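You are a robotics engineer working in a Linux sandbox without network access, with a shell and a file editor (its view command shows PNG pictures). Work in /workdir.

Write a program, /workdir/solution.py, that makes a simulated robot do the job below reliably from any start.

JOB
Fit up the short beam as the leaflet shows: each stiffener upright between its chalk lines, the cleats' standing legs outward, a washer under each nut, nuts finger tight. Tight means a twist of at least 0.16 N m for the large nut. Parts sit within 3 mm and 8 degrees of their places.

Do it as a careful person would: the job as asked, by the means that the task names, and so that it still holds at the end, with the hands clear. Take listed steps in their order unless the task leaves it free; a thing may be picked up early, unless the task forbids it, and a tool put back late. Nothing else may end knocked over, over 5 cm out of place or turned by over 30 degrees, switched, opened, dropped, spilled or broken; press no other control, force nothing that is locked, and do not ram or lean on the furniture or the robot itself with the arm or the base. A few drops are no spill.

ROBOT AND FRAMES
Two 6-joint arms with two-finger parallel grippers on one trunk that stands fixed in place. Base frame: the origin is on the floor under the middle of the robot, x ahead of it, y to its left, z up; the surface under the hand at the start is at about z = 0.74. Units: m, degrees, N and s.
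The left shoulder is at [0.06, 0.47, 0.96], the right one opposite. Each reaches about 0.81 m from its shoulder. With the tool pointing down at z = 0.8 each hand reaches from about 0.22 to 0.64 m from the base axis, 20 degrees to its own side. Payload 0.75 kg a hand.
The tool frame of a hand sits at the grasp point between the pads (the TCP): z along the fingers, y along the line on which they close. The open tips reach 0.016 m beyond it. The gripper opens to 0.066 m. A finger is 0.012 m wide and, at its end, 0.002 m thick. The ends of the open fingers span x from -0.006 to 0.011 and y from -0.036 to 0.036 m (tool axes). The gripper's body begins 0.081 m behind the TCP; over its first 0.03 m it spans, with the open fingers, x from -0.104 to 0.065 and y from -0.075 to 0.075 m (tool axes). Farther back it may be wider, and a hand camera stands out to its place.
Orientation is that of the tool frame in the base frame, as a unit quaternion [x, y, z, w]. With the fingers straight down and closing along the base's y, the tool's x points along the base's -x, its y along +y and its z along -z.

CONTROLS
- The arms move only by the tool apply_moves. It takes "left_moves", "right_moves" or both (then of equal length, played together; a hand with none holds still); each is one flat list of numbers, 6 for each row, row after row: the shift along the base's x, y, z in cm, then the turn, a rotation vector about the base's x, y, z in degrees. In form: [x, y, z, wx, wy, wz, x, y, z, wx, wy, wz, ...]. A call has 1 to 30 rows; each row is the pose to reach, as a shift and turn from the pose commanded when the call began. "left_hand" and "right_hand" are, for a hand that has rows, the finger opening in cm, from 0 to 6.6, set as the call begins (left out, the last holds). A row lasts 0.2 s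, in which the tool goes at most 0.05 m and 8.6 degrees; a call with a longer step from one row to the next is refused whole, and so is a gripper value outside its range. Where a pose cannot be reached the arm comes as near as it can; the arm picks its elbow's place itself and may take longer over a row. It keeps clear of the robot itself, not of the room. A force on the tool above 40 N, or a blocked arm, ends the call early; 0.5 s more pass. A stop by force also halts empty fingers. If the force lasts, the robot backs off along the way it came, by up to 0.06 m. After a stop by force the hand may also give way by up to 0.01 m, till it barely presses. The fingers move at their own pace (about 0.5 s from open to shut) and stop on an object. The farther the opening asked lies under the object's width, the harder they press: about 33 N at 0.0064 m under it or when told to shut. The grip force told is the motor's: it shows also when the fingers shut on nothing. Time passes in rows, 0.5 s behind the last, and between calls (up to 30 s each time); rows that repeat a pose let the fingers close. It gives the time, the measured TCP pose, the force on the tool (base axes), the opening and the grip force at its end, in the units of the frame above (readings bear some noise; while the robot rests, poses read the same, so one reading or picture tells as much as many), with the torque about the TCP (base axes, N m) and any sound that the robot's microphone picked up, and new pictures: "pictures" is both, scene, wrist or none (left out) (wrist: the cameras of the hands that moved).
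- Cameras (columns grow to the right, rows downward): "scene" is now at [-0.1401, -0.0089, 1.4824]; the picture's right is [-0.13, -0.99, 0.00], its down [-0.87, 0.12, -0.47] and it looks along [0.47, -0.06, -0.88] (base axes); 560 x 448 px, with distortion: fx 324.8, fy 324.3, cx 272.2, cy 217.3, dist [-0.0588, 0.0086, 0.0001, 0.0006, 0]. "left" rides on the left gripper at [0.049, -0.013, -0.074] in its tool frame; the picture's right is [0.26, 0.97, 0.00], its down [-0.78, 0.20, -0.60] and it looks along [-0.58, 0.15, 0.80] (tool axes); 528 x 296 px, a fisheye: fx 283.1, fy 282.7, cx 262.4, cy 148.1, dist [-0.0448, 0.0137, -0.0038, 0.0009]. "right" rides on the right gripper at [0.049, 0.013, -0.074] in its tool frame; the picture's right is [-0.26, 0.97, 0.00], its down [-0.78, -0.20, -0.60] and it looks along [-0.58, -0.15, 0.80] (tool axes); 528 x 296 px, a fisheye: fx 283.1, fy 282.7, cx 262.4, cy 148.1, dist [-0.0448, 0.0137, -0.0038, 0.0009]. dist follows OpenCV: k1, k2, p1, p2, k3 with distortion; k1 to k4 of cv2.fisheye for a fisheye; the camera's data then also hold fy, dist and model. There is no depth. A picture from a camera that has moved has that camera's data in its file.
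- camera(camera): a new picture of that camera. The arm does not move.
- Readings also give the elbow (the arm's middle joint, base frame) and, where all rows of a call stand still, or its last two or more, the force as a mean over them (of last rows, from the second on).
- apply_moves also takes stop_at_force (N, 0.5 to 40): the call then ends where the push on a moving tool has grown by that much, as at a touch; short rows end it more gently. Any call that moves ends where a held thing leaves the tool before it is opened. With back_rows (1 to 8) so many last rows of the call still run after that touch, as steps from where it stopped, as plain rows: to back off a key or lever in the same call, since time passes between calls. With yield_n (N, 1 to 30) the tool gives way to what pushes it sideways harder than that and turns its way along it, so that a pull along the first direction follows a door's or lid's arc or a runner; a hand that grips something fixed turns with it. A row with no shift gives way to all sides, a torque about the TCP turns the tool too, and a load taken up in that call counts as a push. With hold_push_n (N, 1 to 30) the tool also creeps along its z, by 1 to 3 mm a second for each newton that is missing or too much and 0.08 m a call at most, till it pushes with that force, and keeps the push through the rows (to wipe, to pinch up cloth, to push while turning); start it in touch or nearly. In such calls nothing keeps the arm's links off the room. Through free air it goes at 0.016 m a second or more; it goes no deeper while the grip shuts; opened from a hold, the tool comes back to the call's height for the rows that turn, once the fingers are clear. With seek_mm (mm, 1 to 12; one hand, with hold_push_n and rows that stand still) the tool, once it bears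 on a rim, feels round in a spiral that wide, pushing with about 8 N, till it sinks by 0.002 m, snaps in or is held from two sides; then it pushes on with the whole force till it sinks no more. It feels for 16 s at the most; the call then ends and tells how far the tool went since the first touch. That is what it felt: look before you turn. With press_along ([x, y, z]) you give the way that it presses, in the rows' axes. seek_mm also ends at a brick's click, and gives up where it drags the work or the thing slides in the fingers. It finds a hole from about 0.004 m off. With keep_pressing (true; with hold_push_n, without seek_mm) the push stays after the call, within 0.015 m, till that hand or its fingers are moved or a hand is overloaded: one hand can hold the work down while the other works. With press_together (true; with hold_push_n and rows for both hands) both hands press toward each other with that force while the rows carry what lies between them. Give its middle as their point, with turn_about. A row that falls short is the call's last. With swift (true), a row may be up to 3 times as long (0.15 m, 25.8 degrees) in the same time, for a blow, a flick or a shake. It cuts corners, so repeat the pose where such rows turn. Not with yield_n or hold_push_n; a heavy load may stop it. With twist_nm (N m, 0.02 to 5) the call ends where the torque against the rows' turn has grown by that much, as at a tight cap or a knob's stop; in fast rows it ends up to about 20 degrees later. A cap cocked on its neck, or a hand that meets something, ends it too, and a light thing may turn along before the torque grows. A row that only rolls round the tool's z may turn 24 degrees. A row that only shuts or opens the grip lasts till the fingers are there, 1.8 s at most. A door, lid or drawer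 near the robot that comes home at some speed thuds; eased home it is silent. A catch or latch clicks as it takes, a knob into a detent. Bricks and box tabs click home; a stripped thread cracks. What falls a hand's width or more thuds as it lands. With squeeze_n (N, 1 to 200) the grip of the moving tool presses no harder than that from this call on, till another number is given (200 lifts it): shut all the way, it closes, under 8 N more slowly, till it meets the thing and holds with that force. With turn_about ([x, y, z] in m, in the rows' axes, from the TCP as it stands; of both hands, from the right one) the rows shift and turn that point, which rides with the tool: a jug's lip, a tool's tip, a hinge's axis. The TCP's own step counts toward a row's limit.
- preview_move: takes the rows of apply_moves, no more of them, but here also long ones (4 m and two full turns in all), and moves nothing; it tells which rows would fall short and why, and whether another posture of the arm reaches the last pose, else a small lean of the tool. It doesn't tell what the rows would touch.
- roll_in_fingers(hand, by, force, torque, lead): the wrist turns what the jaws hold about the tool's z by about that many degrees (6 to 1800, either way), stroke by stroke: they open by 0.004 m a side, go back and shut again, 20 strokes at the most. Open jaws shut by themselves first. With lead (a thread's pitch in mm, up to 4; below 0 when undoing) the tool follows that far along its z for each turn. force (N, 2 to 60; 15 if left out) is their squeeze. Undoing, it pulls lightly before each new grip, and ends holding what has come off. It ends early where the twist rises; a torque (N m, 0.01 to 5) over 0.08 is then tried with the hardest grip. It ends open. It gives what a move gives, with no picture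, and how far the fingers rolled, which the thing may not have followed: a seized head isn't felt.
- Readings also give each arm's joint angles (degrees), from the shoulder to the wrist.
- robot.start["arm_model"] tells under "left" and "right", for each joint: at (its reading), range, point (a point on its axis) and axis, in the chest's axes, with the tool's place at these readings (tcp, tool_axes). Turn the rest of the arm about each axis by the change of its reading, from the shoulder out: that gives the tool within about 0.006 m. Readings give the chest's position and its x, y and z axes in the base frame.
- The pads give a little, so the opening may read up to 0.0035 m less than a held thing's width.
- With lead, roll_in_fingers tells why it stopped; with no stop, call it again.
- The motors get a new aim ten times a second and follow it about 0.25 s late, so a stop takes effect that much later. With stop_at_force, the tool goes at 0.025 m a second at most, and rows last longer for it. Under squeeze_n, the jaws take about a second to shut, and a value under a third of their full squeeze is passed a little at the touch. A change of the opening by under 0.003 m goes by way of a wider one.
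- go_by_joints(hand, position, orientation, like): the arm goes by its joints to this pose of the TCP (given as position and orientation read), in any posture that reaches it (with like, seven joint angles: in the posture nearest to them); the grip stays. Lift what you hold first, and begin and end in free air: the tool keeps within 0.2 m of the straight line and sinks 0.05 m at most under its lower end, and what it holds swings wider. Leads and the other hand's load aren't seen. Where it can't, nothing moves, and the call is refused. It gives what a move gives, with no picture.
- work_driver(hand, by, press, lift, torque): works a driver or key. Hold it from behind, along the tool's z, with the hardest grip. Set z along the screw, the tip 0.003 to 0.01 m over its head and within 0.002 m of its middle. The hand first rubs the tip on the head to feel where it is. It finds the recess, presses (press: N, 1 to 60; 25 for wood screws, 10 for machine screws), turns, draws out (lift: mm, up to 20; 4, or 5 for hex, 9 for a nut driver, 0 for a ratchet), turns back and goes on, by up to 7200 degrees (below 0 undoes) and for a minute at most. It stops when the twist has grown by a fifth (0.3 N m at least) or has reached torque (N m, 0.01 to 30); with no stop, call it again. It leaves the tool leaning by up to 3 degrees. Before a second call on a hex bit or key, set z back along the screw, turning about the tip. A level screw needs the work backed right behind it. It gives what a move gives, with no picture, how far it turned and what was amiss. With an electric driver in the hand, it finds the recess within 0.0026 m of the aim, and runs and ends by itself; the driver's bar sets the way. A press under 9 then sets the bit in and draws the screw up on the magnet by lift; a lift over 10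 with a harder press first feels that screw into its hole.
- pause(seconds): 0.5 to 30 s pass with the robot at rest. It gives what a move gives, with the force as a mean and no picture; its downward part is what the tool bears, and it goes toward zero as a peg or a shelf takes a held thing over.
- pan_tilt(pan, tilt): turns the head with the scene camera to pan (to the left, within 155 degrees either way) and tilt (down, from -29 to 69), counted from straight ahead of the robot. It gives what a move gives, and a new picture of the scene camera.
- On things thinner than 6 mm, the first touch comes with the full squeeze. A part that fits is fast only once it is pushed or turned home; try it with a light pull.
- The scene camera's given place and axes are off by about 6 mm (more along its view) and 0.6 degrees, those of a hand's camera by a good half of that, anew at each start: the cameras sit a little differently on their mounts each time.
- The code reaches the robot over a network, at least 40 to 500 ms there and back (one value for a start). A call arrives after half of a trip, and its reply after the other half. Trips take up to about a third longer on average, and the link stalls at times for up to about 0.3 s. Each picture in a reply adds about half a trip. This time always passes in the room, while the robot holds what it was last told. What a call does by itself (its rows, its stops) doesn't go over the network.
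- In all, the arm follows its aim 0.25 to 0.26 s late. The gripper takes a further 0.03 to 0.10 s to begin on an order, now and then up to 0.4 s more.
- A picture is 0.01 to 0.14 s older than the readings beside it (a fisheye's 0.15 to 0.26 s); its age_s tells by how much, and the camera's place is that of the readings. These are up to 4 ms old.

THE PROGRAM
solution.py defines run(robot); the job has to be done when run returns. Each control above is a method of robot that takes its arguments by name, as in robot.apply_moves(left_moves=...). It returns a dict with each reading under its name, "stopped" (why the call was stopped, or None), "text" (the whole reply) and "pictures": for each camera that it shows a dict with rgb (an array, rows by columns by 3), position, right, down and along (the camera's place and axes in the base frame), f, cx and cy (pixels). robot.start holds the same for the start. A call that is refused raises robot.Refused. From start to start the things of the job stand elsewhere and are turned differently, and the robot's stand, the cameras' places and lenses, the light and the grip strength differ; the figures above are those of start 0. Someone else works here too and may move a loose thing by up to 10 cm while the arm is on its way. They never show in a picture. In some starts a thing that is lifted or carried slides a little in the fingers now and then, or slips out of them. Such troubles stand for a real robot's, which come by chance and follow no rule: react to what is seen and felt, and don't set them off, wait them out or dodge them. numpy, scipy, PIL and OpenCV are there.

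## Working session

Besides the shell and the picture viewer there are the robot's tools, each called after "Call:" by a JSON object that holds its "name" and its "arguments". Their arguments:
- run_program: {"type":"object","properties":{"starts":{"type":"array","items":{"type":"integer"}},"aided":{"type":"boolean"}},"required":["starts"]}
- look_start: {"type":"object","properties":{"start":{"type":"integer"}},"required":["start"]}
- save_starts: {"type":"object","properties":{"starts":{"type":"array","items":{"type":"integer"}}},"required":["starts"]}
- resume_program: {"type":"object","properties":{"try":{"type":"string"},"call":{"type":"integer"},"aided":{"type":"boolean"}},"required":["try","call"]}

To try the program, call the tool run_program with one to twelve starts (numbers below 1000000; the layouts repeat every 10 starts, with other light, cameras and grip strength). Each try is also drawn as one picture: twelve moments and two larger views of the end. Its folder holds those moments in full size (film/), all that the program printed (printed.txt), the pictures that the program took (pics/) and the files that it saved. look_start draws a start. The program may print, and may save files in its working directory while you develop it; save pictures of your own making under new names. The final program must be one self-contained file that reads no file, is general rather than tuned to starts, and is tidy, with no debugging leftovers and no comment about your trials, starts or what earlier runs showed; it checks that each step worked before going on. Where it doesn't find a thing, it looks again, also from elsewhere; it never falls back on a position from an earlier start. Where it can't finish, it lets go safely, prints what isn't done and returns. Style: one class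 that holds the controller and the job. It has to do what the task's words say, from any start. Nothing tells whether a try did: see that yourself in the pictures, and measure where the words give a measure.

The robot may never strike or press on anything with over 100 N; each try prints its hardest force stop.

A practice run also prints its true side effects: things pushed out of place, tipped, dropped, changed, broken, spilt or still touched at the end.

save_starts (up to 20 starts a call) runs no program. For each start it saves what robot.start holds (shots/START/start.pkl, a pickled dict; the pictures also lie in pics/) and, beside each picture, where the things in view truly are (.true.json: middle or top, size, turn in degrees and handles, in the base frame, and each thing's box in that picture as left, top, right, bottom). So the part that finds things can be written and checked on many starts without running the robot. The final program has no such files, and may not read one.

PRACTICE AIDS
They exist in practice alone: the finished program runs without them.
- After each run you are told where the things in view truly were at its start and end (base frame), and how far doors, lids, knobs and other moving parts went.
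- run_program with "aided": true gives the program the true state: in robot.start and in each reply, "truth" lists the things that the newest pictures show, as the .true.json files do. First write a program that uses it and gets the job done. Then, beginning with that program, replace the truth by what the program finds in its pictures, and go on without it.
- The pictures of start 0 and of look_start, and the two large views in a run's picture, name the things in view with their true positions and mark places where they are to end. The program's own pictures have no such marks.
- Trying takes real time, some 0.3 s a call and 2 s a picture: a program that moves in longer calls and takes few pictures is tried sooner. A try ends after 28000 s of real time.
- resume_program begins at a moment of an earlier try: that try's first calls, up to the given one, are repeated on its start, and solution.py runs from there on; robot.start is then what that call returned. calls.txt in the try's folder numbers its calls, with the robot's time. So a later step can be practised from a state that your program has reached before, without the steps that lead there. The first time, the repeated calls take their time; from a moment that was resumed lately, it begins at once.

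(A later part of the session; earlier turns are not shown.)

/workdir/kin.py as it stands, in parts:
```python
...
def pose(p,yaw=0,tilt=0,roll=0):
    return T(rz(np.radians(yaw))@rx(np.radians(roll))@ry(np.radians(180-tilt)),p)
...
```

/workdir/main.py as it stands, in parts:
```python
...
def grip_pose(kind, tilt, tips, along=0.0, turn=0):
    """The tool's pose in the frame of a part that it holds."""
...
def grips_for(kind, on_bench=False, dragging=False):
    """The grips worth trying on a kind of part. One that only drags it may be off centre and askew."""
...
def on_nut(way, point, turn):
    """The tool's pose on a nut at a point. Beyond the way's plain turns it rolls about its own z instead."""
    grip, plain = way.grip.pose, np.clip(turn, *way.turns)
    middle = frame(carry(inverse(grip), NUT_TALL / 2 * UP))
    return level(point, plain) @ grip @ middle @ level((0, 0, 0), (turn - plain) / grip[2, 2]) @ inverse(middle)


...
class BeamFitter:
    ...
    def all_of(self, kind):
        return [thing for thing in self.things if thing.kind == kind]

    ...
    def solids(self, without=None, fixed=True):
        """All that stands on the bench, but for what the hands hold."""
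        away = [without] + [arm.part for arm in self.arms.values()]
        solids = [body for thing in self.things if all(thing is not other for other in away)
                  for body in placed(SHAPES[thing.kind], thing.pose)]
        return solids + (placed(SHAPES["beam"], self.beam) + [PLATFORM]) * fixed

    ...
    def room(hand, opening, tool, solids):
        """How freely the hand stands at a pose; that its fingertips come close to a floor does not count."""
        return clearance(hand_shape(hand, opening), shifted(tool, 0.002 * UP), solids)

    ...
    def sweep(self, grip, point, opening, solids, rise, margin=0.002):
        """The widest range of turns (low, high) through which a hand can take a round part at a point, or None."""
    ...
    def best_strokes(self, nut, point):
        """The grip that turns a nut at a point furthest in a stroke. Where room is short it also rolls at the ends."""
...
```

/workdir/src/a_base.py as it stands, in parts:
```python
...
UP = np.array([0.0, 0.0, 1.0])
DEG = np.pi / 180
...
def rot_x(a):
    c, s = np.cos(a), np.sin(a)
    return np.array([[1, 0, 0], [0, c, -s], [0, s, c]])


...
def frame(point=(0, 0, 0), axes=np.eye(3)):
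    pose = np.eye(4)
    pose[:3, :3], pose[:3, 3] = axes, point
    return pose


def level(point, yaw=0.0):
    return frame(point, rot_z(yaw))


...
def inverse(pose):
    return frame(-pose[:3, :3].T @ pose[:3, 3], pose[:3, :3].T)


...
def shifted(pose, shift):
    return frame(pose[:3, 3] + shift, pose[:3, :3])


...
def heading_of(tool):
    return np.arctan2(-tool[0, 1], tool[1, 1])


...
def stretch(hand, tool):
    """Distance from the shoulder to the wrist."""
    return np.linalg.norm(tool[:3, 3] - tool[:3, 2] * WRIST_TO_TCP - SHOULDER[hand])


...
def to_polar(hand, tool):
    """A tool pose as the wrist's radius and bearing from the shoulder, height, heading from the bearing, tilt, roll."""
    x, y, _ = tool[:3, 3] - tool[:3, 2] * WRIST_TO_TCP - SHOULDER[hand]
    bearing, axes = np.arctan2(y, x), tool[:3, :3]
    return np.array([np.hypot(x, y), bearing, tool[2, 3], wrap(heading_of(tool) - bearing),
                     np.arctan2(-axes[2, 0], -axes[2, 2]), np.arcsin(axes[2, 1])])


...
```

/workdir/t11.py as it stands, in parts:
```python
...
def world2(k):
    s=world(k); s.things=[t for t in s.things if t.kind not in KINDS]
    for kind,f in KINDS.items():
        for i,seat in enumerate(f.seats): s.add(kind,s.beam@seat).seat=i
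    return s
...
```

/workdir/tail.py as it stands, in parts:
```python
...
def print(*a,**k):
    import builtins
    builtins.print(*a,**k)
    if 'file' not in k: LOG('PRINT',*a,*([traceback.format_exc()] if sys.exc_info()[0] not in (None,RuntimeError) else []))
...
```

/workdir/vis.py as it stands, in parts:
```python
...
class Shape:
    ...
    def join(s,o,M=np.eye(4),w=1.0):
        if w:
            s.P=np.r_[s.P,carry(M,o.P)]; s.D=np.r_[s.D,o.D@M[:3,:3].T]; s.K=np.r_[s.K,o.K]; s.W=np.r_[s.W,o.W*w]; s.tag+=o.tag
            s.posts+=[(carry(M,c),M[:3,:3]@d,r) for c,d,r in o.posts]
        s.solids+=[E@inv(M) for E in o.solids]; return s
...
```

```bash
cd /workdir; cat src/c_vision.py; cat tail.py; cat resume.py; cat sl.sh; ls runs; nproc
```

```text
# ---------------------------------------------------------------- pictures and edge fitting

def picture(data):
    u, _, v = np.linalg.svd(np.array([data["right"], data["down"], data["along"]], float).T)
    rgb = np.asarray(data["rgb"], np.float32)
    return SimpleNamespace(told=frame(data["position"], u @ v), pose=frame(data["position"], u @ v),
                           focal=np.array([data["f"], data.get("fy", data["f"])]),
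                           centre=np.array([data["cx"], data["cy"]]), lens=np.array(data["dist"], float),
                           fisheye=data["model"] == "fisheye", rgb=cv2.GaussianBlur(rgb, (0, 0), 0.6),
                           free=np.ones(rgb.shape[:2], np.uint8))


def project(pic, points):
    """Pixels of points that are given in the camera's frame."""
    x, y, z = np.moveaxis(np.atleast_2d(points), -1, 0)
    k = pic.lens
    if pic.fisheye:
        radius = np.hypot(x, y) + 1e-12
        angle = np.arctan2(radius, z)
        square = np.minimum(angle ** 2, 2.5)
        scale = angle * (1 + square * (k[0] + square * (k[1] + square * (k[2] + square * k[3])))) / radius
        return np.stack([x * scale, y * scale], -1) * pic.focal + pic.centre
    x, y = x / np.maximum(z, 1e-3), y / np.maximum(z, 1e-3)
    square = np.minimum(x * x + y * y, 3)
    scale = 1 + square * (k[0] + square * (k[1] + square * k[4]))
    return np.stack([x * scale + 2 * k[2] * x * y + k[3] * (square + 2 * x * x),
                     y * scale + 2 * k[3] * x * y + k[2] * (square + 2 * y * y)], -1) * pic.focal + pic.centre


def pixels_of(pic, points):
    return project(pic, carry(inverse(pic.pose), points))


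def points_at(pic, pixels, height):
    """Where the rays through these pixels meet a level plane."""
    matrix = np.array([[pic.focal[0], 0, pic.centre[0]], [0, pic.focal[1], pic.centre[1]], [0, 0, 1]])
    undistort = cv2.fisheye.undistortPoints if pic.fisheye else cv2.undistortPoints
    flat = undistort(np.atleast_2d(pixels).astype(float)[:, None], matrix, pic.lens)[:, 0]
    rays = np.c_[flat, np.ones(len(flat))] @ pic.pose[:3, :3].T
    return pic.pose[:3, 3] + rays * ((height - pic.pose[2, 3]) / np.minimum(rays[:, 2], -1e-3))[:, None]


def sample(image, pixels):
    pixels = pixels.astype(np.float32)
    return cv2.remap(image, pixels[..., 0], pixels[..., 1], cv2.INTER_LINEAR, borderMode=cv2.BORDER_REPLICATE)


def in_view(pic, pixels, border=2):
    size = np.array(pic.free.shape[::-1])
    inside = ((pixels > border) & (pixels < size - 1 - border)).all(-1)
    index = np.where(inside[..., None], pixels + 0.5, 0).astype(int)
    return inside & (pic.free[index[..., 1], index[..., 0]] > 0)


def cover(pic, points, margin=2):
    """Marks the outline of a convex body, given in the camera's frame, as not to be looked at."""
    points = points[points[:, 2] > 0.002]
    if len(points) > 2:
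        outline = cv2.convexHull(np.rint(project(pic, points)).astype(np.int32))
        cv2.fillConvexPoly(pic.free, outline, 0)
        cv2.polylines(pic.free, [outline], True, 0, 2 * margin + 1)


def cover_solids(pic, solids, margin=2):
    for body in solids:
        cover(pic, carry(inverse(pic.pose), wire(body, 0.02)), margin)


def hidden(solids, eye, points, shrink):
    result = np.zeros(len(points), bool)
    for planes in (body.planes for body in solids):
        slope = (points - eye) @ planes[:, :3].T
        cross = -(planes[:, :3] @ eye + planes[:, 3] + shrink) / np.where(np.abs(slope) < 1e-12, 1e-12, slope)
        result |= np.where(slope < 0, cross, 0).max(1) < np.minimum(np.where(slope >= 0, cross, 1).min(1), 1)
    return result


def facing_edges(thing, eye):
    """The edge samples that the thing itself does not hide from an eye in its frame."""
    tables = [thing.edges]
    for foot, top, radius in thing.posts:
        axis = (top - foot) / np.linalg.norm(top - foot)
        out = eye - foot - axis * ((eye - foot) @ axis)
        share = radius / np.linalg.norm(out)
        if share < 0.7:
            for side in (-1, 1):
                offset = share * (out * share + side * np.cross(axis, out) * np.sqrt(1 - share ** 2))
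                tables.append(line(foot + offset, top + offset))
    edges = np.vstack(tables)
    return edges[~hidden(thing.solids, eye, edges[:, :3], 0.0003)]


def seen_edges(pic, thing, pose, blockers):
    edges = facing_edges(thing, (inverse(pose) @ pic.pose)[:3, 3])
    points = carry(pose, edges[:, :3])
    ahead = (points - pic.pose[:3, 3]) @ pic.pose[:3, 2] > 0.01
    return edges[ahead & in_view(pic, pixels_of(pic, points)) & ~hidden(blockers, pic.pose[:3, 3], points, 0.0002)]


def linearise(pic, pose, edges):
    """Pixels, normals and weights of edge samples, and how a twist of the thing moves them across."""
    view = inverse(pic.pose) @ pose
    points = carry(view, edges[:, :3])
    pixels = project(pic, points)
    slope = np.stack([(project(pic, points + 1e-5 * view[:3, i]) - pixels) / 1e-5 for i in range(3)], 2)
    along = np.einsum("nij,nj->ni", slope, edges[:, 3:6])
    length = np.linalg.norm(along, axis=1) + 1e-9
    normals = np.c_[-along[:, 1], along[:, 0]] / length[:, None]
    across = np.einsum("ni,nij->nj", normals, slope)
    return pixels, normals, edges[:, 7] * np.minimum(length / 5, 1), np.c_[across, np.cross(edges[:, :3], across)]


def edge_peaks(pic, pixels, normals, bright, reach):
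    """For each pixel step across each sample: the exact offset of an edge there, and how sure it is."""
    track = pixels[:, None] + np.arange(-reach - 3, reach + 4.0)[None, :, None] * normals[:, None]
    aside = 1.2 * np.c_[normals[:, 1], -normals[:, 0]][:, None]
    colour = sum(sample(pic.rgb, track + k * aside) for k in (-1, 0, 1)) / 3
    step = np.sqrt((((colour[:, 3:-1] - colour[:, 1:-3]) / 2) ** 2).mean(2))
    light = colour[..., 1:].mean(2)
    ridge = np.maximum(2 * light[:, 2:-2] - light[:, :-4] - light[:, 4:], 0) / 4
    strength = np.where(bright[:, None] > 0, ridge, step)
    before, here, after = strength[:, :-2], strength[:, 1:-1], strength[:, 2:]
    known = in_view(pic, track[:, 3:-3], 0)
    peak = (here > before) & (here >= after) & (here > 1.5) & known
    offset = np.arange(-reach, reach + 1) + peak * 0.5 * (before - after) / np.minimum(before - 2 * here + after, -1e-6)
    return offset, peak * np.minimum(here / 10, 1) ** 0.7, known


def refine(pic, thing, guess, spread, blockers=(), start=None, reaches=(6, 3, 3)):
    """Fits a thing's pose to the picture. The columns of spread are its likely twists from the guess."""
    state = np.zeros(spread.shape[1]) if start is None else start
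    for reach in reaches:
        pose = guess @ twist(spread @ state)
        edges = seen_edges(pic, thing, pose, blockers)
        if len(edges) < 6:
            return None
        pixels, normals, weight, slope = linearise(pic, pose, edges)
        offset, sure, _ = edge_peaks(pic, pixels, normals, edges[:, 6], reach)
        effect, step, each = slope @ spread, np.zeros_like(state), np.arange(len(edges))
        for scale in np.geomspace(max(reach / 2, 1), max(reach / 6, 0.6), 5):
            match = sure / (1 + ((offset - (effect @ step)[:, None]) / scale) ** 2) ** 2
            best = each, match.argmax(1)
            trust = weight * match[best] / max(scale, 0.7) ** 2
            step = np.linalg.solve((effect.T * trust) @ effect + np.eye(len(state)),
                                   effect.T @ (trust * offset[best]) - state)
        state = state + step
    miss = offset[best] - effect @ step
    score = weight @ (sure[best] * np.exp(-0.5 * (miss / 0.8) ** 2))
    return SimpleNamespace(pose=guess @ twist(spread @ state), state=state, info=(slope.T * trust) @ slope,
                           size=weight.sum(), value=score - 0.5 * state @ state, quality=score / weight.sum(),
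                           share=weight @ ((np.abs(miss) < 1.2) & (sure[best] > 0)) / weight.sum())


def search(pic, thing, guess, spread, blockers=(), tries=4):
    """Like refine, but first samples the whole spread for the best starting poses."""
    edges = seen_edges(pic, thing, guess, blockers)
    if len(edges) < 6:
        return None
    pixels, normals, weight, slope = linearise(pic, guess, edges)
    effect = slope @ spread
    _, gains, ways = np.linalg.svd(effect * np.sqrt(weight / weight.sum())[:, None], full_matrices=False)
    reach = int(np.clip(3 * np.linalg.norm(effect, axis=1).max(), 4, 70))
    _, sure, known = edge_peaks(pic, pixels, normals, edges[:, 6], reach)
    reward = np.where(known, 3.2 * cv2.GaussianBlur(sure.astype(np.float32), (9, 1), 1.3), 0.15)

    def ranked(states):
        index = np.clip(np.rint(states @ effect.T + reach), 0, 2 * reach).astype(int)
        return states[np.argsort(0.5 * (states ** 2).sum(1) - reward[np.arange(len(edges)), index] @ weight)]

    random = np.random.default_rng(0)
    states = np.r_[np.zeros((1, len(gains))), random.normal(size=(3000, len(gains))) * 1.2 * (gains > 1)] @ ways
    for jitter in (2, 1, 0.5):
        kept = ranked(states)[:60]
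        noise = random.normal(size=(25 * len(kept), len(gains))) * np.minimum(jitter / (gains + 1e-9), 0.5)
        states = np.r_[kept, np.repeat(kept, 25, 0) + noise @ ways]
    states, fits = ranked(states), []
    while len(states) and len(fits) < tries:
        fits.append(refine(pic, thing, guess, spread, blockers, states[0], (5, 3, 3)))
        states = states[((states - states[0]) @ effect.T) ** 2 @ weight > 6 * weight.sum()]
    return max(filter(None, fits), key=lambda fit: fit.value, default=None)


def spread_of(shift, turn):
    """A spread from standard deviations of shift (m) and turn (degrees), each one number or three."""
    return np.diag(np.r_[np.broadcast_to(shift, 3), np.broadcast_to(turn, 3) * DEG])


def edge_field(pic):
    """The edges' directions as doubled angles, so that blurring keeps them; nothing where the picture is covered."""
    gx, gy = (cv2.Sobel(pic.rgb, cv2.CV_32F, *way, scale=1 / 8) for way in ((1, 0), (0, 1)))
    xx, yy, xy = (gx * gx).mean(2), (gy * gy).mean(2), (gx * gy).mean(2)
    return np.dstack([xx - yy, 2 * xy]) * (pic.free / (xx + yy + 9))[..., None]


def hunt(pic, field, thing, centre, yaws, half):
    """Tries a thing all over a level square round a pose, at each further yaw. Gives (match, pose), best first."""
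    distance = np.linalg.norm(centre[:3, 3] - pic.pose[:3, 3])
    step = max(np.ptp(thing.edges[:, :2]) / 50, 1.3 * distance / pic.focal[0], half / 14)
    blur = 0.55 * step * pic.focal[0] / distance
    field = cv2.GaussianBlur(field, (0, 0), blur) * np.hypot(blur, 1)
    shifts = np.array(list(product(np.arange(-(half // step), half // step + 1) * step, repeat=2)), np.float32)
    results = []
    for yaw in yaws:
        pose = frame(centre[:3, 3], rot_z(yaw) @ centre[:3, :3])
        edges = facing_edges(thing, (inverse(pose) @ pic.pose)[:3, 3])
        edges = edges[::len(edges) // 90 + 1]
        pixels, normals, weight, _ = linearise(pic, pose, edges)
        points = carry(pose, edges[:, :3])
        slope = np.array([(pixels_of(pic, points + 0.001 * way) - pixels).ravel() / 0.001 for way in np.eye(3)[:2]])
        track = (shifts @ slope.astype(np.float32)).reshape(len(shifts), -1, 2) + pixels.astype(np.float32)
        seen = cv2.remap(field, track, None, cv2.INTER_LINEAR).reshape(len(shifts), -1)
        doubled = np.c_[normals[:, 0] ** 2 - normals[:, 1] ** 2, 2 * normals.prod(1)] * weight[:, None]
        match = seen @ doubled.ravel() / weight.sum()
        results.append((match.max(), shifted(pose, np.r_[shifts[match.argmax()], 0])))
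    return sorted(results, key=lambda result: -result[0])


def yaws_of(kind, within=180):
    """The turns to try for a thing, close enough that one of them fits its outline."""
    span = min(PERIOD[kind], 2 * within)
    count = int(np.ceil(span / (10 if kind in ("cleat", "washer", "nut") else 5)))
    return (np.arange(count) - count // 2) * span / count * DEG


def polish(pic, thing, pose, blockers=(), height=0.0006):
    """Refines a resting thing's pose from what hunt found."""
    return search(pic, thing, pose, spread_of((0.002, 0.002, height), (0.2, 0.2, 3)), blockers, tries=2)


def tones(pic, beam):
    """The picture's colours as multiples of the bench's colour."""
    pixels = np.argwhere(pic.free[::4, ::4])[:, ::-1] * 4
    points = points_at(pic, pixels, beam[2, 3] - BEARER)
    near = (np.linalg.norm(points - beam[:3, 3], axis=1) < 0.5) & (np.abs(points[:, 0] - beam[0, 3]) < 0.22)
    colours = pic.rgb[pixels[near, 1], pixels[near, 0]] if near.sum() > 50 else pic.rgb.reshape(-1, 3)
    return pic.rgb / np.maximum(np.median(colours, 0), 1)


def find_bench(pic, beam):
    """The room over the bench as a solid: it spans the large plain patches of the bench's colour."""
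    tone = tones(pic, beam)
    plain = (np.abs(tone - 1).max(2) < 0.35) & (np.ptp(tone, axis=2) < 0.15) & (pic.free > 0)
    plain &= np.linalg.norm(edge_field(pic), axis=2) < 0.45
    _, labels, stats, centres = cv2.connectedComponentsWithStats(cv2.erode(plain.astype(np.uint8), np.ones((3, 3))), 4)
    height = beam[2, 3] - BEARER
    areas = stats[:, 4] * (np.abs(points_at(pic, centres, height) - beam[:3, 3]) < (0.3, 0.5, 1)).all(1)
    large = np.isin(labels, 1 + np.flatnonzero(areas[1:] > 0.3 * areas[1:].max()))
    points = points_at(pic, np.argwhere(cv2.dilate(large.astype(np.uint8), np.ones((5, 5))))[:, ::-1], height)
    return hull(np.r_[points, points + 0.2 * UP])


def keep_to(pic, area):
    """Marks all but the floor of a solid as not to be looked at."""
    points = points_at(pic, np.argwhere(pic.free >= 0)[:, ::-1], area.low[2]) + 0.01 * UP
    pic.free &= (depth_in(area, points) > 0).reshape(pic.free.shape)


def scan(pic, kind, beam, area, height=-BEARER):
    """Fits of a thing that rests within an area (a solid), at this height in the beam's frame; best first."""
    thing, tone = SHAPES[kind], tones(pic, beam).mean(2)
    low, high = TONE.get(kind, (0, np.inf))
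    likely = cv2.dilate(((tone > low) & (tone < high)).astype(np.uint8) * pic.free, np.ones((9, 9)))
    field = edge_field(pic) * likely[..., None]
    size, tall = np.ptp(thing.edges[:, :2]), thing.edges[:, 2].max()
    pixels = np.argwhere(np.linalg.norm(field, axis=2) > 0.5)[:, ::-1]
    points = points_at(pic, pixels, beam[2, 3] + height + tall / 2) if len(pixels) else np.zeros((0, 3))
    points = points[depth_in(area, points) > 0]
    half, found = np.clip(size / 3, 0.012, 0.035), []
    cells, counts = np.unique(np.rint(points[:, :2] / (1.5 * half)), axis=0, return_counts=True)
    for cell, count in sorted(zip(cells.tolist(), counts), key=lambda item: -item[1])[:80]:
        centre = np.r_[np.array(cell) * 1.5 * half, beam[2, 3] + height]
        if count > 0.4 * half * pic.focal[0] / np.linalg.norm(centre - pic.pose[:3, 3]):
            found += hunt(pic, field, thing, level(centre), yaws_of(kind), half)[:3]
    starts = []
    for _, pose in sorted(found, key=lambda result: -result[0]):
        if len(starts) < 24 and sum(apart(pose, other) < size / 3 for other in starts) < 3:
            starts.append(pose)
    return sorted(filter(None, (polish(pic, thing, pose) for pose in starts)), key=lambda fit: -fit.value)


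def darkness(pic, beam, pose):
    """The brightness of a nut's top against the bench's."""
    top = pixels_of(pic, carry(pose, ring((0, 0, NUT_TALL), 0.01)[:, :3]))
    return np.median(sample(tones(pic, beam).mean(2), top[None]))


def find_leaflet(pic, beam):
    thing = SHAPES["leaflet"]
    found = hunt(pic, edge_field(pic), thing, shifted(beam, (0.23, 0, -BEARER)), yaws_of("leaflet", 30), 0.18)
    fits = [search(pic, thing, pose, spread_of((0.012, 0.012, 0.0005), (0.05, 0.05, 3))) for _, pose in found[:3]]
    return max((fit for fit in fits if fit and fit.share > 0.8), key=lambda fit: fit.value, default=None)


def find_beam(pic):
    """The beam's fit in a scene picture: it is the largest red patch within the arms' reach."""
    red, green, blue = np.moveaxis(pic.rgb, 2, 0)
    mask = ((red > 1.4 * green) & (green > 0.85 * blue) & (red > 50)).astype(np.uint8)
    mask = cv2.morphologyEx(cv2.morphologyEx(mask, cv2.MORPH_CLOSE, np.ones((3, 3))), cv2.MORPH_OPEN, np.ones((7, 7)))
    _, _, stats, centres = cv2.connectedComponentsWithStats(mask)
    patches = [(area, point) for area, point in zip(stats[1:, 4], points_at(pic, centres, BENCH_Z + 0.06)[1:])
               if 0.25 < point[0] < 0.85 and abs(point[1]) < 0.5]
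    if not patches:
        return None
    x, y, _ = max(patches, key=lambda patch: patch[0])[1]
    found = hunt(pic, edge_field(pic), SHAPES["beam"], level((x, y, BENCH_Z + BEARER)), yaws_of("beam"), 0.04)
    fits = [search(pic, SHAPES["beam"], pose, spread_of((0.008, 0.008, 0.001), (0.1, 0.1, 2))) for _, pose in found[:2]]
    return max((fit for fit in fits if fit and fit.share > 0.6), key=lambda fit: fit.value, default=None)


# ======== development tail
import pickle, time, traceback, os, sys
np.set_printoptions(precision=1,suppress=True,linewidth=250)
NAMES={'stiffener plate':'stiffener','end cleat':'cleat','thick washer':'washer','large nut':'nut'}
class Rec:
    def __init__(s,robot):
        s._r=robot; s.start=robot.start; s.Refused=robot.Refused; s._f=open('log.pkl','wb'); s.n=0; s.truth=[]; s._put('start',{},robot.start)
    def _put(s,name,kw,r):
        r=dict(r); s.truth=r.get('truth') or s.truth; s.time=r.get('time_s',getattr(s,'time',0))
        r['pictures']={k:{**{a:b for a,b in p.items() if a!='rgb'},'png':cv2.imencode('.png',p['rgb'][:,:,::-1])[1].tobytes()} for k,p in r.get('pictures',{}).items()}
        pickle.dump((name,kw,r),s._f); s._f.flush()
    def __getattr__(s,name):
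        def f(**kw):
            r=getattr(s._r,name)(**kw); s.n+=1; s._put(name,kw,r)
            snd=[l for l in r['text'].split('\n') if 'sound' in l or 'heard' in l]
            if r.get('stopped') or snd: LOG(f"   !{s.n}",(r.get('stopped') or '')[:110],*snd)
            return r
        return f
_lf=[]
def LOG(*a):
    if not _lf: _lf.append(open('dev.txt','w'))
    print(*a,file=_lf[0],flush=True)
def show(pic,items,name=None,s=1.5):
    im=cv2.resize(np.clip(pic.rgb[:,:,::-1]*(0.75+0.25*pic.free[...,None]),0,255).astype(np.uint8),None,fx=s,fy=s,interpolation=cv2.INTER_CUBIC).copy()
    for k,(thing,pose,*b) in enumerate(items):
        e=seen_edges(pic,thing,pose,b[0] if b else ())
        if len(e):
            for p in pixels_of(pic,carry(pose,e[:,:3])): cv2.circle(im,tuple(np.rint(((p+0.5)*s-0.5)*16).astype(int).tolist()),12,[(0,255,0),(255,0,255),(0,255,255),(255,255,0)][k%4],-1,cv2.LINE_AA,4)
    if name: cv2.imwrite(name,im)
    return im
class Dev(BeamFitter):
    def __init__(s,robot): super().__init__(Rec(robot)); os.makedirs('ov',exist_ok=True); s.lastfit=None
    def tag(s): return f"{s.robot.n}/{s.robot.time:.0f}s"
    def rel(s,pose): p=inverse(s.beam)@pose; return f"{p[:3,3]*1000} y{yaw_of(p)/DEG:.0f}"
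    def true(s,kind,pose):
        t=[t for t in s.robot.truth if NAMES.get(t['name'])==kind]
        if not t: return ''
        t=min(t,key=lambda t:np.linalg.norm(t['centre'][:2]-pose[:2,3])); return f"true {t['centre'][:2]} z{t['foot_top_z'][0]} y{t['yaw']:.0f} t{t['tilt']}"
    def state(s):
        with open('states.pkl','ab') as f: pickle.dump((s.robot.n,{k:v for k,v in vars(s).items() if k not in('robot','reply','lastfit','faults','bf')}),f)
    def keep(s,pic,what,items,**more):
        show(pic,items,f"ov/{s.robot.n:04d}_{what}.jpg")
        with open('looks.pkl','ab') as f: pickle.dump(dict(n=s.robot.n,what=what,pose=pic.pose,free=np.packbits(pic.free),beam=s.beam,things=s.things,**more),f)
    def convincing(s,pic,kind,fit): s.lastfit=fit; return super().convincing(pic,kind,fit)
    def fs(s,f): return f"s{f.share:.2f} q{f.quality:.2f} n{f.size:.0f}" if f else 'nofit'
    def sight_beam(s,hand,pic): s.bf=super().sight_beam(hand,pic); return s.bf
    def learn_arm(s,h): r=super().learn_arm(h); LOG(s.tag(),'arm',h,r,s.beam[:3,3]*1000,s.arms[h].offsets/DEG,s.arms[h].mount[:3,3]*1000); return r
    def survey(s): super().survey(); LOG(s.tag(),'survey',' '.join(f"{t.kind[:2]}{np.rint(t.pose[:2,3]*1000).astype(int)}" for t in s.things if t.seat is None))
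    def notice(s,pic,kind):
        n=len(s.things); super().notice(pic,kind); s.keep(pic,'notice_'+kind,[(SHAPES[t.kind],t.pose) for t in s.all_of(kind)])
        if pic.fisheye: LOG(s.tag(),'notice',kind,len(s.things)-n)
    def advance(s,kind): s.state(); return super().advance(kind)
    def next_leg(s,kind):
        t=time.process_time(); r=super().next_leg(kind)
        if r: p,i,l=r; LOG(s.tag(),'PLAN',kind,s.rel(p.pose),'->',i,l.manner,l.take.grip.hand,f"c{l.cost:.1f} t{to_polar(l.take.grip.hand,l.take.tool)[4]/DEG:.0f} h{heading_of(l.take.tool)/DEG:.0f}>{heading_of(l.put)/DEG:.0f} {time.process_time()-t:.0f}s")
        return r
    def look(s,h):
        a=s.arms[h]; b=a.hold; pic=super().look(h)
        if a.part:
            d=untwist(a.hold@inverse(b)); tool=s.tool(h)
            LOG(s.tag(),' held',(a.hold[:3,3]-b[:3,3])*1000,d[3:]/DEG,'same' if a.hold is b else '','beam',s.fs(s.bf),'at',s.rel(tool@a.hold),f"lean{lean_of(tool@a.hold)/DEG:.1f}",s.true(a.part.kind,tool))
            s.keep(pic,'held',[(SHAPES[a.part.kind],tool@a.hold),(SHAPES['beam'],s.beam,s.solids(fixed=False)+placed(SHAPES[a.part.kind],tool@a.hold))],hold=b,hand=h,kind=a.part.kind,tool=tool)
        return pic
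    def sight_part(s,pic,part,*a):
        b=part.pose; s.lastfit=None; r=super().sight_part(pic,part,*a)
        LOG(s.tag(),' see',r,s.fs(s.lastfit),s.rel(part.pose),'moved',(part.pose-b)[:3,3]*1000,'beam',s.fs(s.bf),s.true(part.kind,part.pose))
        s.keep(pic,'see',[(SHAPES[part.kind],s.lastfit.pose if s.lastfit else part.pose,s.solids(part))],guess=b,kind=part.kind); return r
    def grasp(s,part,grip):
        h=grip.hand
        try: super().grasp(part,grip)
        finally: LOG(s.tag(),' grasp w',s.reply[h+'_grip_width'],s.reply[h+'_finger_force'],'off',s.arms[h].part and untwist(s.arms[h].hold@grip.pose)[[0,2,4]]*(1000,1000,57))
    def move(s,h,goal,*a,**k):
        r=super().move(h,goal,*a,**k)
        if k.get('free')==False: LOG(s.tag(),'  contact move err',gap(goal,s.tool(h))[:3]*1000,'F',s.reply[h+'_force'],s.arms[h].part and s.rel(s.tool(h)@s.arms[h].hold))
        return r
    def is_seated(s,pic,part,seat):
        r=super().is_seated(pic,part,seat); LOG(s.tag(),' seated',r,s.rel(part.pose),f"lean{lean_of(part.pose)/DEG:.1f}",'beam',s.fs(s.bf),s.true(part.kind,part.pose))
        s.keep(pic,'seated',[(SHAPES[part.kind],part.pose,s.solids(part)),(SHAPES['beam'],s.beam,s.solids(fixed=False))],kind=part.kind); return r
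    def upgrade(s):
        for a in s.arms.values(): vars(a).setdefault('strength',LIFT_TORQUE)
    def best_strokes(s,nut,p):
        t=time.process_time(); w=super().best_strokes(nut,p); LOG(s.tag(),' strokes',w and f"{w.grip.hand} t{to_polar(w.grip.hand,w.grip.pose)[4]/DEG:.0f} {(np.array([w.low,*w.turns,w.high])+heading_of(w.grip.pose))/DEG} op{w.opening} {time.process_time()-t:.0f}s"); return w
    def sight_nut(s,h,nut):
        b=nut.pose; r=super().sight_nut(h,nut); LOG(s.tag(),f"  nut {r} z{(nut.pose-s.seat_of(nut))[2,3]*1000:.1f} d{(nut.pose-b)[:3,3]*1000} {wrap(yaw_of(nut.pose)-yaw_of(b),60*DEG)/DEG:.0f}",s.true('nut',nut.pose).split(']')[-1],'|',' '.join(getattr(s,'sk',[]))); s.sk=[]
        s.keep(s.hand_picture(h),'nut',[(SHAPES['nut'],nut.pose,s.solids(nut))],guess=b); return r
    def stroke(s,nut,way,start,end,step,press=0.0):
        h=way.grip.hand; y=s.true('nut',nut.pose).split()[-2:-1]; r=super().stroke(nut,way,start,end,step,press); y2=s.true('nut',nut.pose).split()[-2:-1]
        d=f"{(float(y[0][1:])-float(y2[0][1:])+20)%360-20:.0f}" if y and y2 else ''
        s.sk=getattr(s,'sk',[])+[f"{(start-end)/DEG:.0f}>{d}:{s.twist_felt(h)*100:.0f}"+'!'*bool(r)]; return r
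    def tighten(s,*a): s.sk=getattr(s,'sk',[])+['T']; return super().tighten(*a)
def print(*a,**k):
    import builtins
    builtins.print(*a,**k)
    if 'file' not in k: LOG('PRINT',*a,*([traceback.format_exc()] if sys.exc_info()[0] not in (None,RuntimeError) else []))
def run(robot):
    s=Dev(robot)
    try: s.do_job()
    except Exception: LOG(traceback.format_exc()); raise
    finally: LOG(s.tag(),'END',{k:s.undone(k) for k in KINDS})
"""resume.py RUN [call]: lists the saved states, or builds solution.py to go on from one."""
import sys,pickle,base64,zlib,os
from main import *
out=[]; f=open(sys.argv[1]+'/states.pkl','rb')
while True:
    try: out.append(pickle.load(f))
    except EOFError: break
if len(sys.argv)<3: print([(n,sum(t.seat is not None for t in s['things'])) for n,s in out]); sys.exit()
n,s=[o for o in out if o[0]==int(sys.argv[2])][0]
open('extra.py','w').write(f'''
STATE={base64.b64encode(zlib.compress(pickle.dumps(s)))!r}
def run(robot):
    import base64,zlib
    s=Dev(robot); vars(s).update(pickle.loads(zlib.decompress(base64.b64decode(STATE)))); s.robot.n={n}
    if hasattr(s,'upgrade'): s.upgrade()
    s.prepare=lambda: None
    try: s.do_job()
    except Exception: LOG(traceback.format_exc()); raise
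    finally: LOG(s.tag(),'END',{{k:s.undone(k) for k in KINDS}})
''')
os.system('./mk.sh extra.py '+' '.join(sys.argv[3:]))
#!/bin/bash
# short log: sl.sh run [grep pattern]
sed 's/beam s[0-9.]* q[0-9.]* n[0-9]*//; s/contact move err/cm/; s/  */ /g' runs/$1*/dev.txt | cut -c1-190 | grep -E "${2:-.}"
002_start1
003_start0
004_start0
004_start8
005_start0
006_start0
007_start20
007_start21
007_start22
007_start23
007_start24
007_start25
007_start26
007_start27
007_start28
007_start29
008_start8
009_start33
010_start33
011_start33
012_start33
013_start30
013_start36
014_start30
015_start30
016_start36
016_start37
2
```

```bash
cd /workdir; python3 resume.py runs/016_start36; ./sl.sh 016_start36 | tail -75 | cut -c1-170; cat t9.py; cat t12.py
```

```text
[(17, 0), (28, 0), (44, 1), (67, 2), (77, 2), (85, 2), (107, 3), (142, 4), (160, 5), (178, 6), (195, 7), (211, 8), (214, 8), (227, 9), (236, 9), (509, 9), (809, 9), (986, 9), (1063, 9)]
240/532s nut True z12.5 d[-0.1 0.4 -0.1] 27 z0.817 y-83 t0 | 
262/570s nut True z11.8 d[ 0.1 -0. -0.1] 7 z0.817 y156 t0 | 32>32:2 32>32:-4 32>32:-9 32>32:-9
283/607s nut True z11.2 d[-0.1 -0.1 0.1] 10 z0.816 y37 t0 | 32>34:-5 32>31:2 32>32:-1 32>32:-3
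302/639s strokes left t46 [ 0.5 1.5 6.5 18.5] op0.032 1s
302/639s strokes left t33 [-25.4 -22.4 -9.4 2.6] op0.032 1s
304/647s nut True z10.5 d[-0. -0.3 0. ] 10 z0.815 y-83 t0 | 32>33:-7 32>33:4 32>32:6 32>32:-2
335/696s nut True z9.6 d[ 0.2 0.1 -0.1] 11 z0.815 y153 t0 | 28>27:22 28>20:8 28>30:10 28>27:8 28>28:18
 !357 stopped in row 5 (left hand): the held thing left the tool; the commanded pose is now the measured one
361/739s nut True z8.9 d[-0.1 -0.2 -0. ] 12 z0.814 y50 t0 | 28>27:20 28>-1:18 28>29:17 28>26:23 28>16:-5!
374/760s strokes left t46 [ 0.5 1.5 6.5 18.5] op0.032 1s
374/760s strokes left t43 [-14.5 -3.5 4.5 15.5] op0.032 1s
376/768s nut True z8.4 d[ 0. 0.1 -0.1] -3 z0.813 y-34 t0 | T 8>10:-2 8>9:5 7>8:-1 5>4:18 28>-3:20 28>33:12
395/806s nut True z2.3 d[-0.7 1.3 -5.5] -16 z0.813 y-164 t0 | 30>31:44 30>39:46 30>29:33 30>54:45
399/812s strokes left t46 [ 0.5 1.5 6.5 18.5] op0.032 1s
401/819s nut True z7.4 d[ 0.6 -1.3 5.3] 29 z0.812 y136 t0 | 30>55:51
430/874s nut True z7.1 d[0.2 0.1 0.3] 13 z0.812 y91 t0 | 18>26:14 18>18:27 18>16:19 18>19:24 18>13:31 18>18:16 18>19:30
454/924s nut True z7.1 d[0. 0. 0.7] 1 z0.812 y91 t0 | 18>18:15 18>19:18 18>17:23 18>16:16 18>18:25 18>17:25 18>0:28
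481/976s nut True z7.2 d[-0.1 -0. 0.7] -2 z0.812 y91 t0 | 18>16:25 18>18:22 18>19:33 18>19:19 18>0:39 18>18:29 18>16:24
PRINT Trouble: the fingers missed a nut
509/1027s strokes left t46 [ 0.5 1.5 6.5 18.5] op0.032 1s
509/1027s strokes left t46 [-10.5 1.5 6.5 18.5] op0.032 1s
511/1035s nut True z7.1 d[-0. -0.1 0.5] -24 z0.812 y83 t0 | 18>16:15 18>20:36 18>15:29 18>17:17 18>20:25 18>18:19
527/1076s nut True z6.2 d[-0. 0. -0.3] -12 z0.811 y-100 t0 | 29>11:21 29>36:43 29>56:46 29>54:40
541/1113s nut True z4.7 d[ 0. 0.1 -0.8] -8 z0.81 y20 t0 | 29>56:39 29>39:44 29>55:39 29>56:35
543/1117s strokes left t46 [ 0.5 1.5 6.5 18.5] op0.032 1s
543/1117s strokes left t43 [-11.5 0.5 4.5 16.5] op0.032 1s
545/1125s nut True z4.4 d[-0.1 -0.1 -0.2] 28 z0.809 y-39 t0 | 29>37:40
567/1176s nut True z3.4 d[ 0.1 0.1 -0.2] 12 z0.808 y139 t0 | 28>31:50 28>26:32 28>34:26 28>27:44 28>55:50
 !576 stopped in row 10 (left hand): the torque grew by the amount asked; the commanded pose is now the measured one
580/1201s nut True z3.1 d[ 0.1 -0. -0.1] -6 z0.808 y85 t0 | 28>39:33 28>10:13!
589/1215s nut True z3.1 d[-0.1 -0. 0.1] 21 z0.808 y85 t0 | T 8>7:3 8>8:10 6>6:35
597/1228s nut True z3.1 d[-0. 0. 0.1] 19 z0.808 y82 t0 | T 8>6:-9 8>10:2 8>9:34
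607/1242s nut True z3.1 d[-0. 0.1 0.1] 23 z0.808 y79 t0 | T 8>8:5 7>5:6 7>2:14 4>-12:26
616/1255s nut True z2.9 d[ 0.1 -0. -0.1] -11 z0.808 y48 t0 | T 8>12:11 5>7:16 4>4:18 3>5:40
625/1268s nut True z2.7 d[-0. -0. -0.] -3 z0.808 y28 t0 | T 8>4:-25 8>7:16 4>3:56
635/1282s nut True z2.9 d[-0.1 -0.1 0.3] 18 z0.808 y24 t0 | T 8>6:8 6>7:16 4>4:13 5>4:30
642/1293s nut True z2.8 d[0. 0. 0.1] 21 z0.808 y23 t0 | T 8>8:-0 8>5:-2 8>-14:24
650/1306s nut True z2.8 d[0. 0.1 0.1] 23 z0.808 y22 t0 | T 8>5:-8 8>11:-2 8>9:33
659/1319s nut True z2.8 d[ 0.1 -0. 0.1] 23 z0.808 y25 t0 | T 8>2:-12 8>5:8 6>4:47
666/1331s nut True z2.8 d[-0. -0.1 0.2] 20 z0.808 y25 t0 | T 8>6:6 7>10:5 7>7:37
675/1344s nut True z2.7 d[-0. 0.1 0. ] -3 z0.808 y-1 t0 | T 8>9:-7 8>7:-2 8>4:28
684/1355s strokes left t46 [ 0.5 1.5 6.5 18.5] op0.032 1s
686/1362s nut True z2.5 d[ 0. -0.1 -0.1] -14 z0.807 y-34 t0 | T 8>12:11 6>8:12 5>6:20 3>2:37
694/1373s nut True z2.4 d[0.1 0.1 0.1] 23 z0.808 y-29 t0 | T 8>7:3 8>11:13 2>2:26
726/1430s nut True z2.5 d[-0. -0.1 0.7] -2 z0.808 y-29 t0 | T 8>8:-4 8>9:23 2>1:21 18>16:16 18>19:12 18>11:30 18>-1:33 18>0:26 18>-1:31
757/1488s nut True z2.5 d[ 0. -0. 0.7] 0 z0.808 y-29 t0 | 18>17:24 18>17:19 18>20:34 18>18:24 18>-2:34 18>18:23 18>18:22
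790/1549s nut True z2.5 d[-0. 0.1 0.7] 0 z0.808 y-29 t0 | 18>17:27 18>18:28 18>15:21 18>18:21 18>18:10 18>14:31 18>19:15
PRINT Trouble: a nut does not run down tight
809/1583s strokes left t46 [ 0.5 1.5 6.5 18.5] op0.032 1s
811/1590s nut True z2.5 d[-0. -0.1 0.6] 26 z0.808 y-29 t0 | 18>18:30 18>19:18 18>18:18 18>17:22 18>19:26
840/1644s nut True z2.5 d[0. 0. 0.6] -0 z0.808 y-30 t0 | 18>17:35 18>18:28 18>18:12 18>17:21 18>20:29 18>18:34 18>19:29
866/1695s nut True z2.4 d[-0. 0. 0.7] 1 z0.808 y-30 t0 | 18>17:26 18>18:15 18>18:20 18>12:38 18>18:13 18>-2:28 18>19:14
894/1748s nut True z2.2 d[-0.2 0.1 0.5] -2 z0.808 y-29 t0 | 18>19:18 18>18:25 18>19:28 18>18:27 18>18:6 18>17:20 18>0:28
 !898 stopped in row 6 (left hand): the torque grew by the amount asked; the commanded pose is now the measured one
902/1759s nut True z2.5 d[ 0.2 -0.1 0.3] 18 z0.808 y-25 t0 | 18>5:-50!
911/1772s nut True z2.4 d[-0. 0.1 0.1] 13 z0.808 y-29 t0 | T 8>9:-16 8>10:9 2>1:27
919/1783s nut True z2.4 d[-0. -0.2 0.1] 17 z0.808 y-30 t0 | T 8>8:-13 8>10:-1 2>2:32
952/1842s nut True z2.5 d[0. 0.2 0.7] -1 z0.808 y-30 t0 | T 8>7:-2 8>9:5 2>2:18 18>19:39 18>17:25 18>16:23 18>17:27 18>20:24 18>21:31
982/1898s nut True z2.4 d[-0. 0. 0.6] 0 z0.808 y-30 t0 | 18>18:24 18>18:20 18>18:31 18>18:26 18>18:22 18>20:25 18>18:26
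PRINT Trouble: a nut does not run down tight
986/1904s strokes left t46 [ 0.5 1.5 6.5 18.5] op0.032 1s
988/1911s nut True z2.4 d[-0. 0. 0.1] 23 z0.808 y-24 t0 | 18>18:10
1015/1963s nut True z2.4 d[0.1 0. 0.7] -5 z0.808 y-29 t0 | 18>17:26 18>-2:15 18>17:21 18>17:33 18>18:28 18>18:21 18>0:28
1045/2021s nut True z2.4 d[0. 0. 0.7] -0 z0.808 y-30 t0 | 18>16:21 18>18:16 18>9:30 18>17:21 18>17:28 18>18:22 18>17:22
PRINT Trouble: the fingers missed a nut
1063/2052s strokes left t46 [ 0.5 1.5 6.5 18.5] op0.032 1s
1065/2059s nut True z2.4 d[-0.2 0. 0.3] -28 z0.807 y-48 t0 | 18>21:27 18>20:27 18>20:17
1094/2114s nut True z2.1 d[ 0.1 -0. 0.4] 19 z0.807 y-89 t0 | 18>24:15 18>18:9 18>21:32 18>17:18 18>19:27 18>0:33 18>-2:33
1123/2169s nut True z2.1 d[-0. -0. 0.7] 1 z0.807 y-90 t0 | 18>19:20 18>19:18 18>19:26 18>16:21 18>21:24 18>19:26 18>16:28
1150/2222s nut True z2.2 d[ 0. -0. 0.7] 1 z0.807 y-89 t0 | 18>17:15 18>19:21 18>18:15 18>20:18 18>18:23 18>16:35 18>19:27
1177/2274s nut True z2.1 d[0. 0.1 0.6] -2 z0.807 y-90 t0 | 18>20:30 18>21:26 18>18:28 18>18:23 18>18:19 18>19:34 18>10:23
1203/2324s nut True z2.1 d[ 0. -0. 0.7] -0 z0.807 y-89 t0 | 18>18:27 18>18:17 18>18:30 18>18:31 18>18:22 18>19:39 18>18:28
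PRINT Trouble: a nut does not run down tight
PRINT Not done: 4 x nut
1225/2370s END {'stiffener': 0, 'cleat': 0, 'washer': 0, 'nut': 4}
import sys
from main import *
from rec import loadlog
np.set_printoptions(precision=1,suppress=True,linewidth=220)
L=loadlog(sys.argv[1]+'/log.pkl',False); off=int(sys.argv[2])
for a,b in zip(sys.argv[3::2],sys.argv[4::2]):
  for n in range(int(a),int(b)+1):
    name,kw,r=L[n-off]; h='left' if 'left_moves' in kw or kw.get('hand')=='left' else 'right'; p=read_pose(r,h)
    t=[(t['centre'],t['yaw']) for t in r.get('truth',[]) if 'nut' in t['name'] and np.linalg.norm(np.array(t['centre'])-p[:3,3])<0.04]
    print(n,name[:5],len(kw.get(h+'_moves',[]))//6,{k:v for k,v in kw.items() if 'moves' not in k and k!='pictures'},f"t{r['time_s']:.0f}",p[:3,3]*1000,f"h{heading_of(p)/DEG:.0f}",'w',r[h+'_grip_width'],r[h+'_finger_force'],'Mz',r[h+'_moment'][2],t,(r['stopped'] or '')[20:60])
from t11 import *
for k in (26,27,28,29):
    s=world2(k)
    for idx in range(4):
        nut=s.all_of('nut')[idx]; t=time.time(); w=s.best_strokes(nut,nut.pose[:3,3])
        print(k,idx,w and f"{w.grip.hand} t{to_polar(w.grip.hand,w.grip.pose)[4]/DEG:.0f} {(np.array([w.low,*w.turns,w.high])+heading_of(w.grip.pose))/DEG} op{w.opening} c{w.cost:.1f} {time.time()-t:.0f}s", [round(heading_of(on_nut(w,nut.pose[:3,3],u))/DEG) for u in (w.low,w.high)])
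```

```bash
cd /workdir; cat t11.py | head -30; cat ed.py; cat > t15.py <<'E'
from t11 import *
for k in (26,27,28):
    s=world2(k)
    for idx in range(4):
        nut=s.all_of('nut')[idx]; point=nut.pose[:3,3]; solids=s.solids(nut)
        w=s.best_strokes(nut,point)
        if w.high-w.low>60*DEG: continue
        for op in (0.036,0.032):
          out=[]
          for extra in (0,0.0015,0.003,0.0045):
            best=None
            for grip in grips_for('nut'):
                grip.pose=shifted(grip.pose,extra*UP)
                turns=s.sweep(grip,point,op,solids,0.012,0.001)
                if not turns: continue
                way=SimpleNamespace(grip=grip,turns=turns,low=turns[0],high=turns[1])
                for _ in range(12):
                    free=[s.room(grip.hand,op,on_nut(way,point,t),solids)>0.001 for t in (way.low-DEG,way.high+DEG)] if way.high-way.low<36*DEG else (0,0)
                    way.low,way.high=way.low-free[0]*DEG,way.high+free[1]*DEG
                v=way.high-way.low+0.2*(turns[1]-turns[0])
                if not best or v>best[0]: best=v,way
            w=best and best[1]
            out.append(w and f"{w.grip.hand[0]} t{to_polar(w.grip.hand,w.grip.pose)[4]/DEG:.0f} {np.rint((np.array([w.low,*w.turns,w.high])+heading_of(w.grip.pose))/DEG)}")
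          print(k,idx,op,*out)
E
python3 t15.py
```

```text
from t3 import *
import main
def world2(k):
    s=world(k); s.things=[t for t in s.things if t.kind not in KINDS]
    for kind,f in KINDS.items():
        for i,seat in enumerate(f.seats): s.add(kind,s.beam@seat).seat=i
    return s
if __name__=='__main__':
  for k in (26,27,28):
    s=world2(k)
    for idx in (0,1,2,3):
      nut=s.all_of('nut')[idx]; solids=s.solids(nut)
      for h in (0,0.011) if (k,idx)==(26,0) else (0,):
        txt=''
        for tips in (0.002,0.005,0.007):
          best=[]
          for hand in SIDE:
            if SIDE[hand]*(1 if idx<2 else -1)<0: continue
            for tilt in (0,10,20,25,30,33,36,40,43,46,50):
                g=SimpleNamespace(hand=hand,pose=grip_pose('nut',tilt,tips))
                t=s.sweep(g,nut.pose[:3,3]+h*UP,0.032,solids,0.004)
                if t: best.append((round((t[1]-t[0])/DEG),tilt,round((t[0]+heading_of(g.pose))/DEG)))
          txt+=f" tips{tips} {sorted(best)[::-1][:2]}"
        print(k,idx,h,txt,flush=True)
def sub(f,a,b):
    f=f if '/' in f or f=='tail.py' else 'src/'+f
    s=open(f).read(); assert s.count(a)==1,(f,s.count(a),a); open(f,'w').write(s.replace(a,b))
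def cut(f,a,b,new):
    s=open('src/'+f).read(); i=s.index(a); j=s.index(b,i) if b else len(s); open('src/'+f,'w').write(s[:i]+new+s[j:])
26 0 0.036 l t46 [ 3.  3.  4. 16.] l t46 [ 2.  3.  4. 16.] l t50 [ 2.  3.  5. 17.] l t46 [-9.  3.  4. 16.]
26 0 0.032 l t46 [ 1.  1.  4. 16.] l t46 [ 1.  1.  4. 16.] l t43 [-12.   0.   2.  14.] l t40 [-15.  -3.  -1.  11.]
26 1 0.036 l t30 [-10. -10.  11.  18.] l t-20 [-217. -206. -190. -179.] l t-20 [-217. -206. -190. -179.] l t-20 [-217. -206. -190. -179.]
26 1 0.032 l t30 [-13. -12.  11.  20.] l t-20 [-217. -206. -190. -179.] l t25 [-25. -25.   4.  11.] r t40 [28. 28. 64. 64.]
27 0 0.036 l t46 [ 3.  4. 21. 33.] l t36 [-4. -4. 16. 28.] l t33 [-14.  -4.  12.  22.] l t40 [-9. -0. 19. 28.]
27 0 0.032 l t40 [-9.  1. 18. 28.] l t43 [-7.  2. 20. 29.] l t33 [-16.  -7.  12.  21.] l t36 [-14.  -6.  15.  23.]
27 2 0.036 r t25 [-43. -43.  10.  10.] r t20 [-39. -39.  20.  20.] r t10 [-13. -13.  65.  65.] r t10 [-13. -13.  65.  65.]
27 2 0.032 r t10 [-14. -14.  66.  66.] r t10 [-13. -13.  65.  65.] r t10 [-13. -13.  65.  65.] r t10 [-13. -13.  65.  65.]
28 0 0.036 l t40 [-1.  2. 33. 36.] l t30 [-10. -10.  28.  28.] l t25 [-19. -19.  22.  22.] l t25 [-19. -19.  22.  22.]
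28 0 0.032 l t25 [-14. -14.  23.  23.] l t30 [-13. -13.  28.  28.] l t25 [-25. -25.  22.  22.] l t25 [-25. -25.  22.  22.]
28 2 0.036 r t25 [-26. -23.  10.  11.] r t30 [-28. -28.  10.  10.] r t25 [-22. -22.  19.  19.] r t25 [-22. -22.  19.  19.]
28 2 0.032 r t33 [-30. -30.   7.   7.] r t30 [-28. -28.  13.  13.] r t25 [-22. -22.  25.  25.] r t25 [-22. -22.  25.  25.]
```

```bash
cd /workdir; cat > t16.py <<'E'
from t11 import *
s=world2(26); nut=s.all_of('nut')[0]; point=nut.pose[:3,3]; solids=s.solids(nut)
def pose(tilt,yaw,incl,tips):
    g=grip_pose('nut',tilt,tips); g=level((0,0,0),-heading_of(g))@g
    c=frame((0,0,0.008))
    return level(point,yaw*DEG)@c@frame((0,0,0),rot_x(incl*DEG))@inverse(c)@g
for tips in (0.0035,0.005,0.0065):
  for op in (0.027,0.032):
    print('tips',tips,'op',op)
    for incl in (-12,-8,-4,0,4,8,12):
        row=''
        for yaw in range(-40,30,2):
            best=-9
            for tilt in (26,30,34,38,42,44,46,48,50):
                t=pose(tilt,yaw,incl,tips)
                if stretch('left',t)<0.602:
                    best=max(best,s.room('left',op,t,solids)*1000)
            row+=' ' if best==-9 else '-' if best<-2 else '.' if best<0 else str(min(int(best),9))
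        print(f"{incl:4d}",row)
print('    ',''.join('|' if y%10==0 else ' ' for y in range(-40,30,2)))
E
python3 t16.py
```

```text
tips 0.0035 op 0.027
 -12 -----.............-...01222222.    
  -8 ---......--...-......1233332.      
  -4 ........--...-....0.024444.        
   0 .......-....-.01.1112454.          
   4 .............0001012430            
   8 .......0111.12313332.-             
  12 111..0121001211220..               
tips 0.0035 op 0.032
 -12 .---..---..............0122121.    
  -8 --..----....-.....-...013332.      
  -4 --.---.....--.--.....02444.        
   0 ---.......-..--...010244.          
   4 ........-......00001230            
   8 ..........0...1.0211.-             
  12 111.....0011111110..               
tips 0.005 op 0.027
 -12 ------.....-...-..-..1123333333    
  -8 ---......--...-..0.011244444.      
  -4 ........--...-..00001245550        
   0 .......-......01.1232455.          
   4 .........00000122223451            
   8 1111...01230123134330.             
  12 222000123222333331..               
tips 0.005 op 0.032
 -12 .---..----...-......-.001233333    
  -8 .....---....--....-..0013444.      
  -4 --.---.....--..-...00124550        
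   0 ---.......-.......021245.          
   4 ...........01..02022241            
   8 0001.....000001112320.             
  12 112111111122212321..               
tips 0.0065 op 0.027
 -12 ------.....-.........1223444444    
  -8 ----......-...-..0.0122455551      
  -4 ........--...-..11111345551        
   0 ...........00001112424550          
   4 00000....01220133234452            
   8 222200001231124235441.             
  12 3442222233333444430.               
tips 0.0065 op 0.032
 -12 ..--...---............021244444    
  -8 -....----...--..-....12235551      
  -4 .-.---.....--..-..101124661        
   0 ---.......-..000011212460          
   4 ....0......01..02023342            
   8 000100000011222222431.             
  12 1222222221234134330.               
     |    |    |    |    |    |    |    
```

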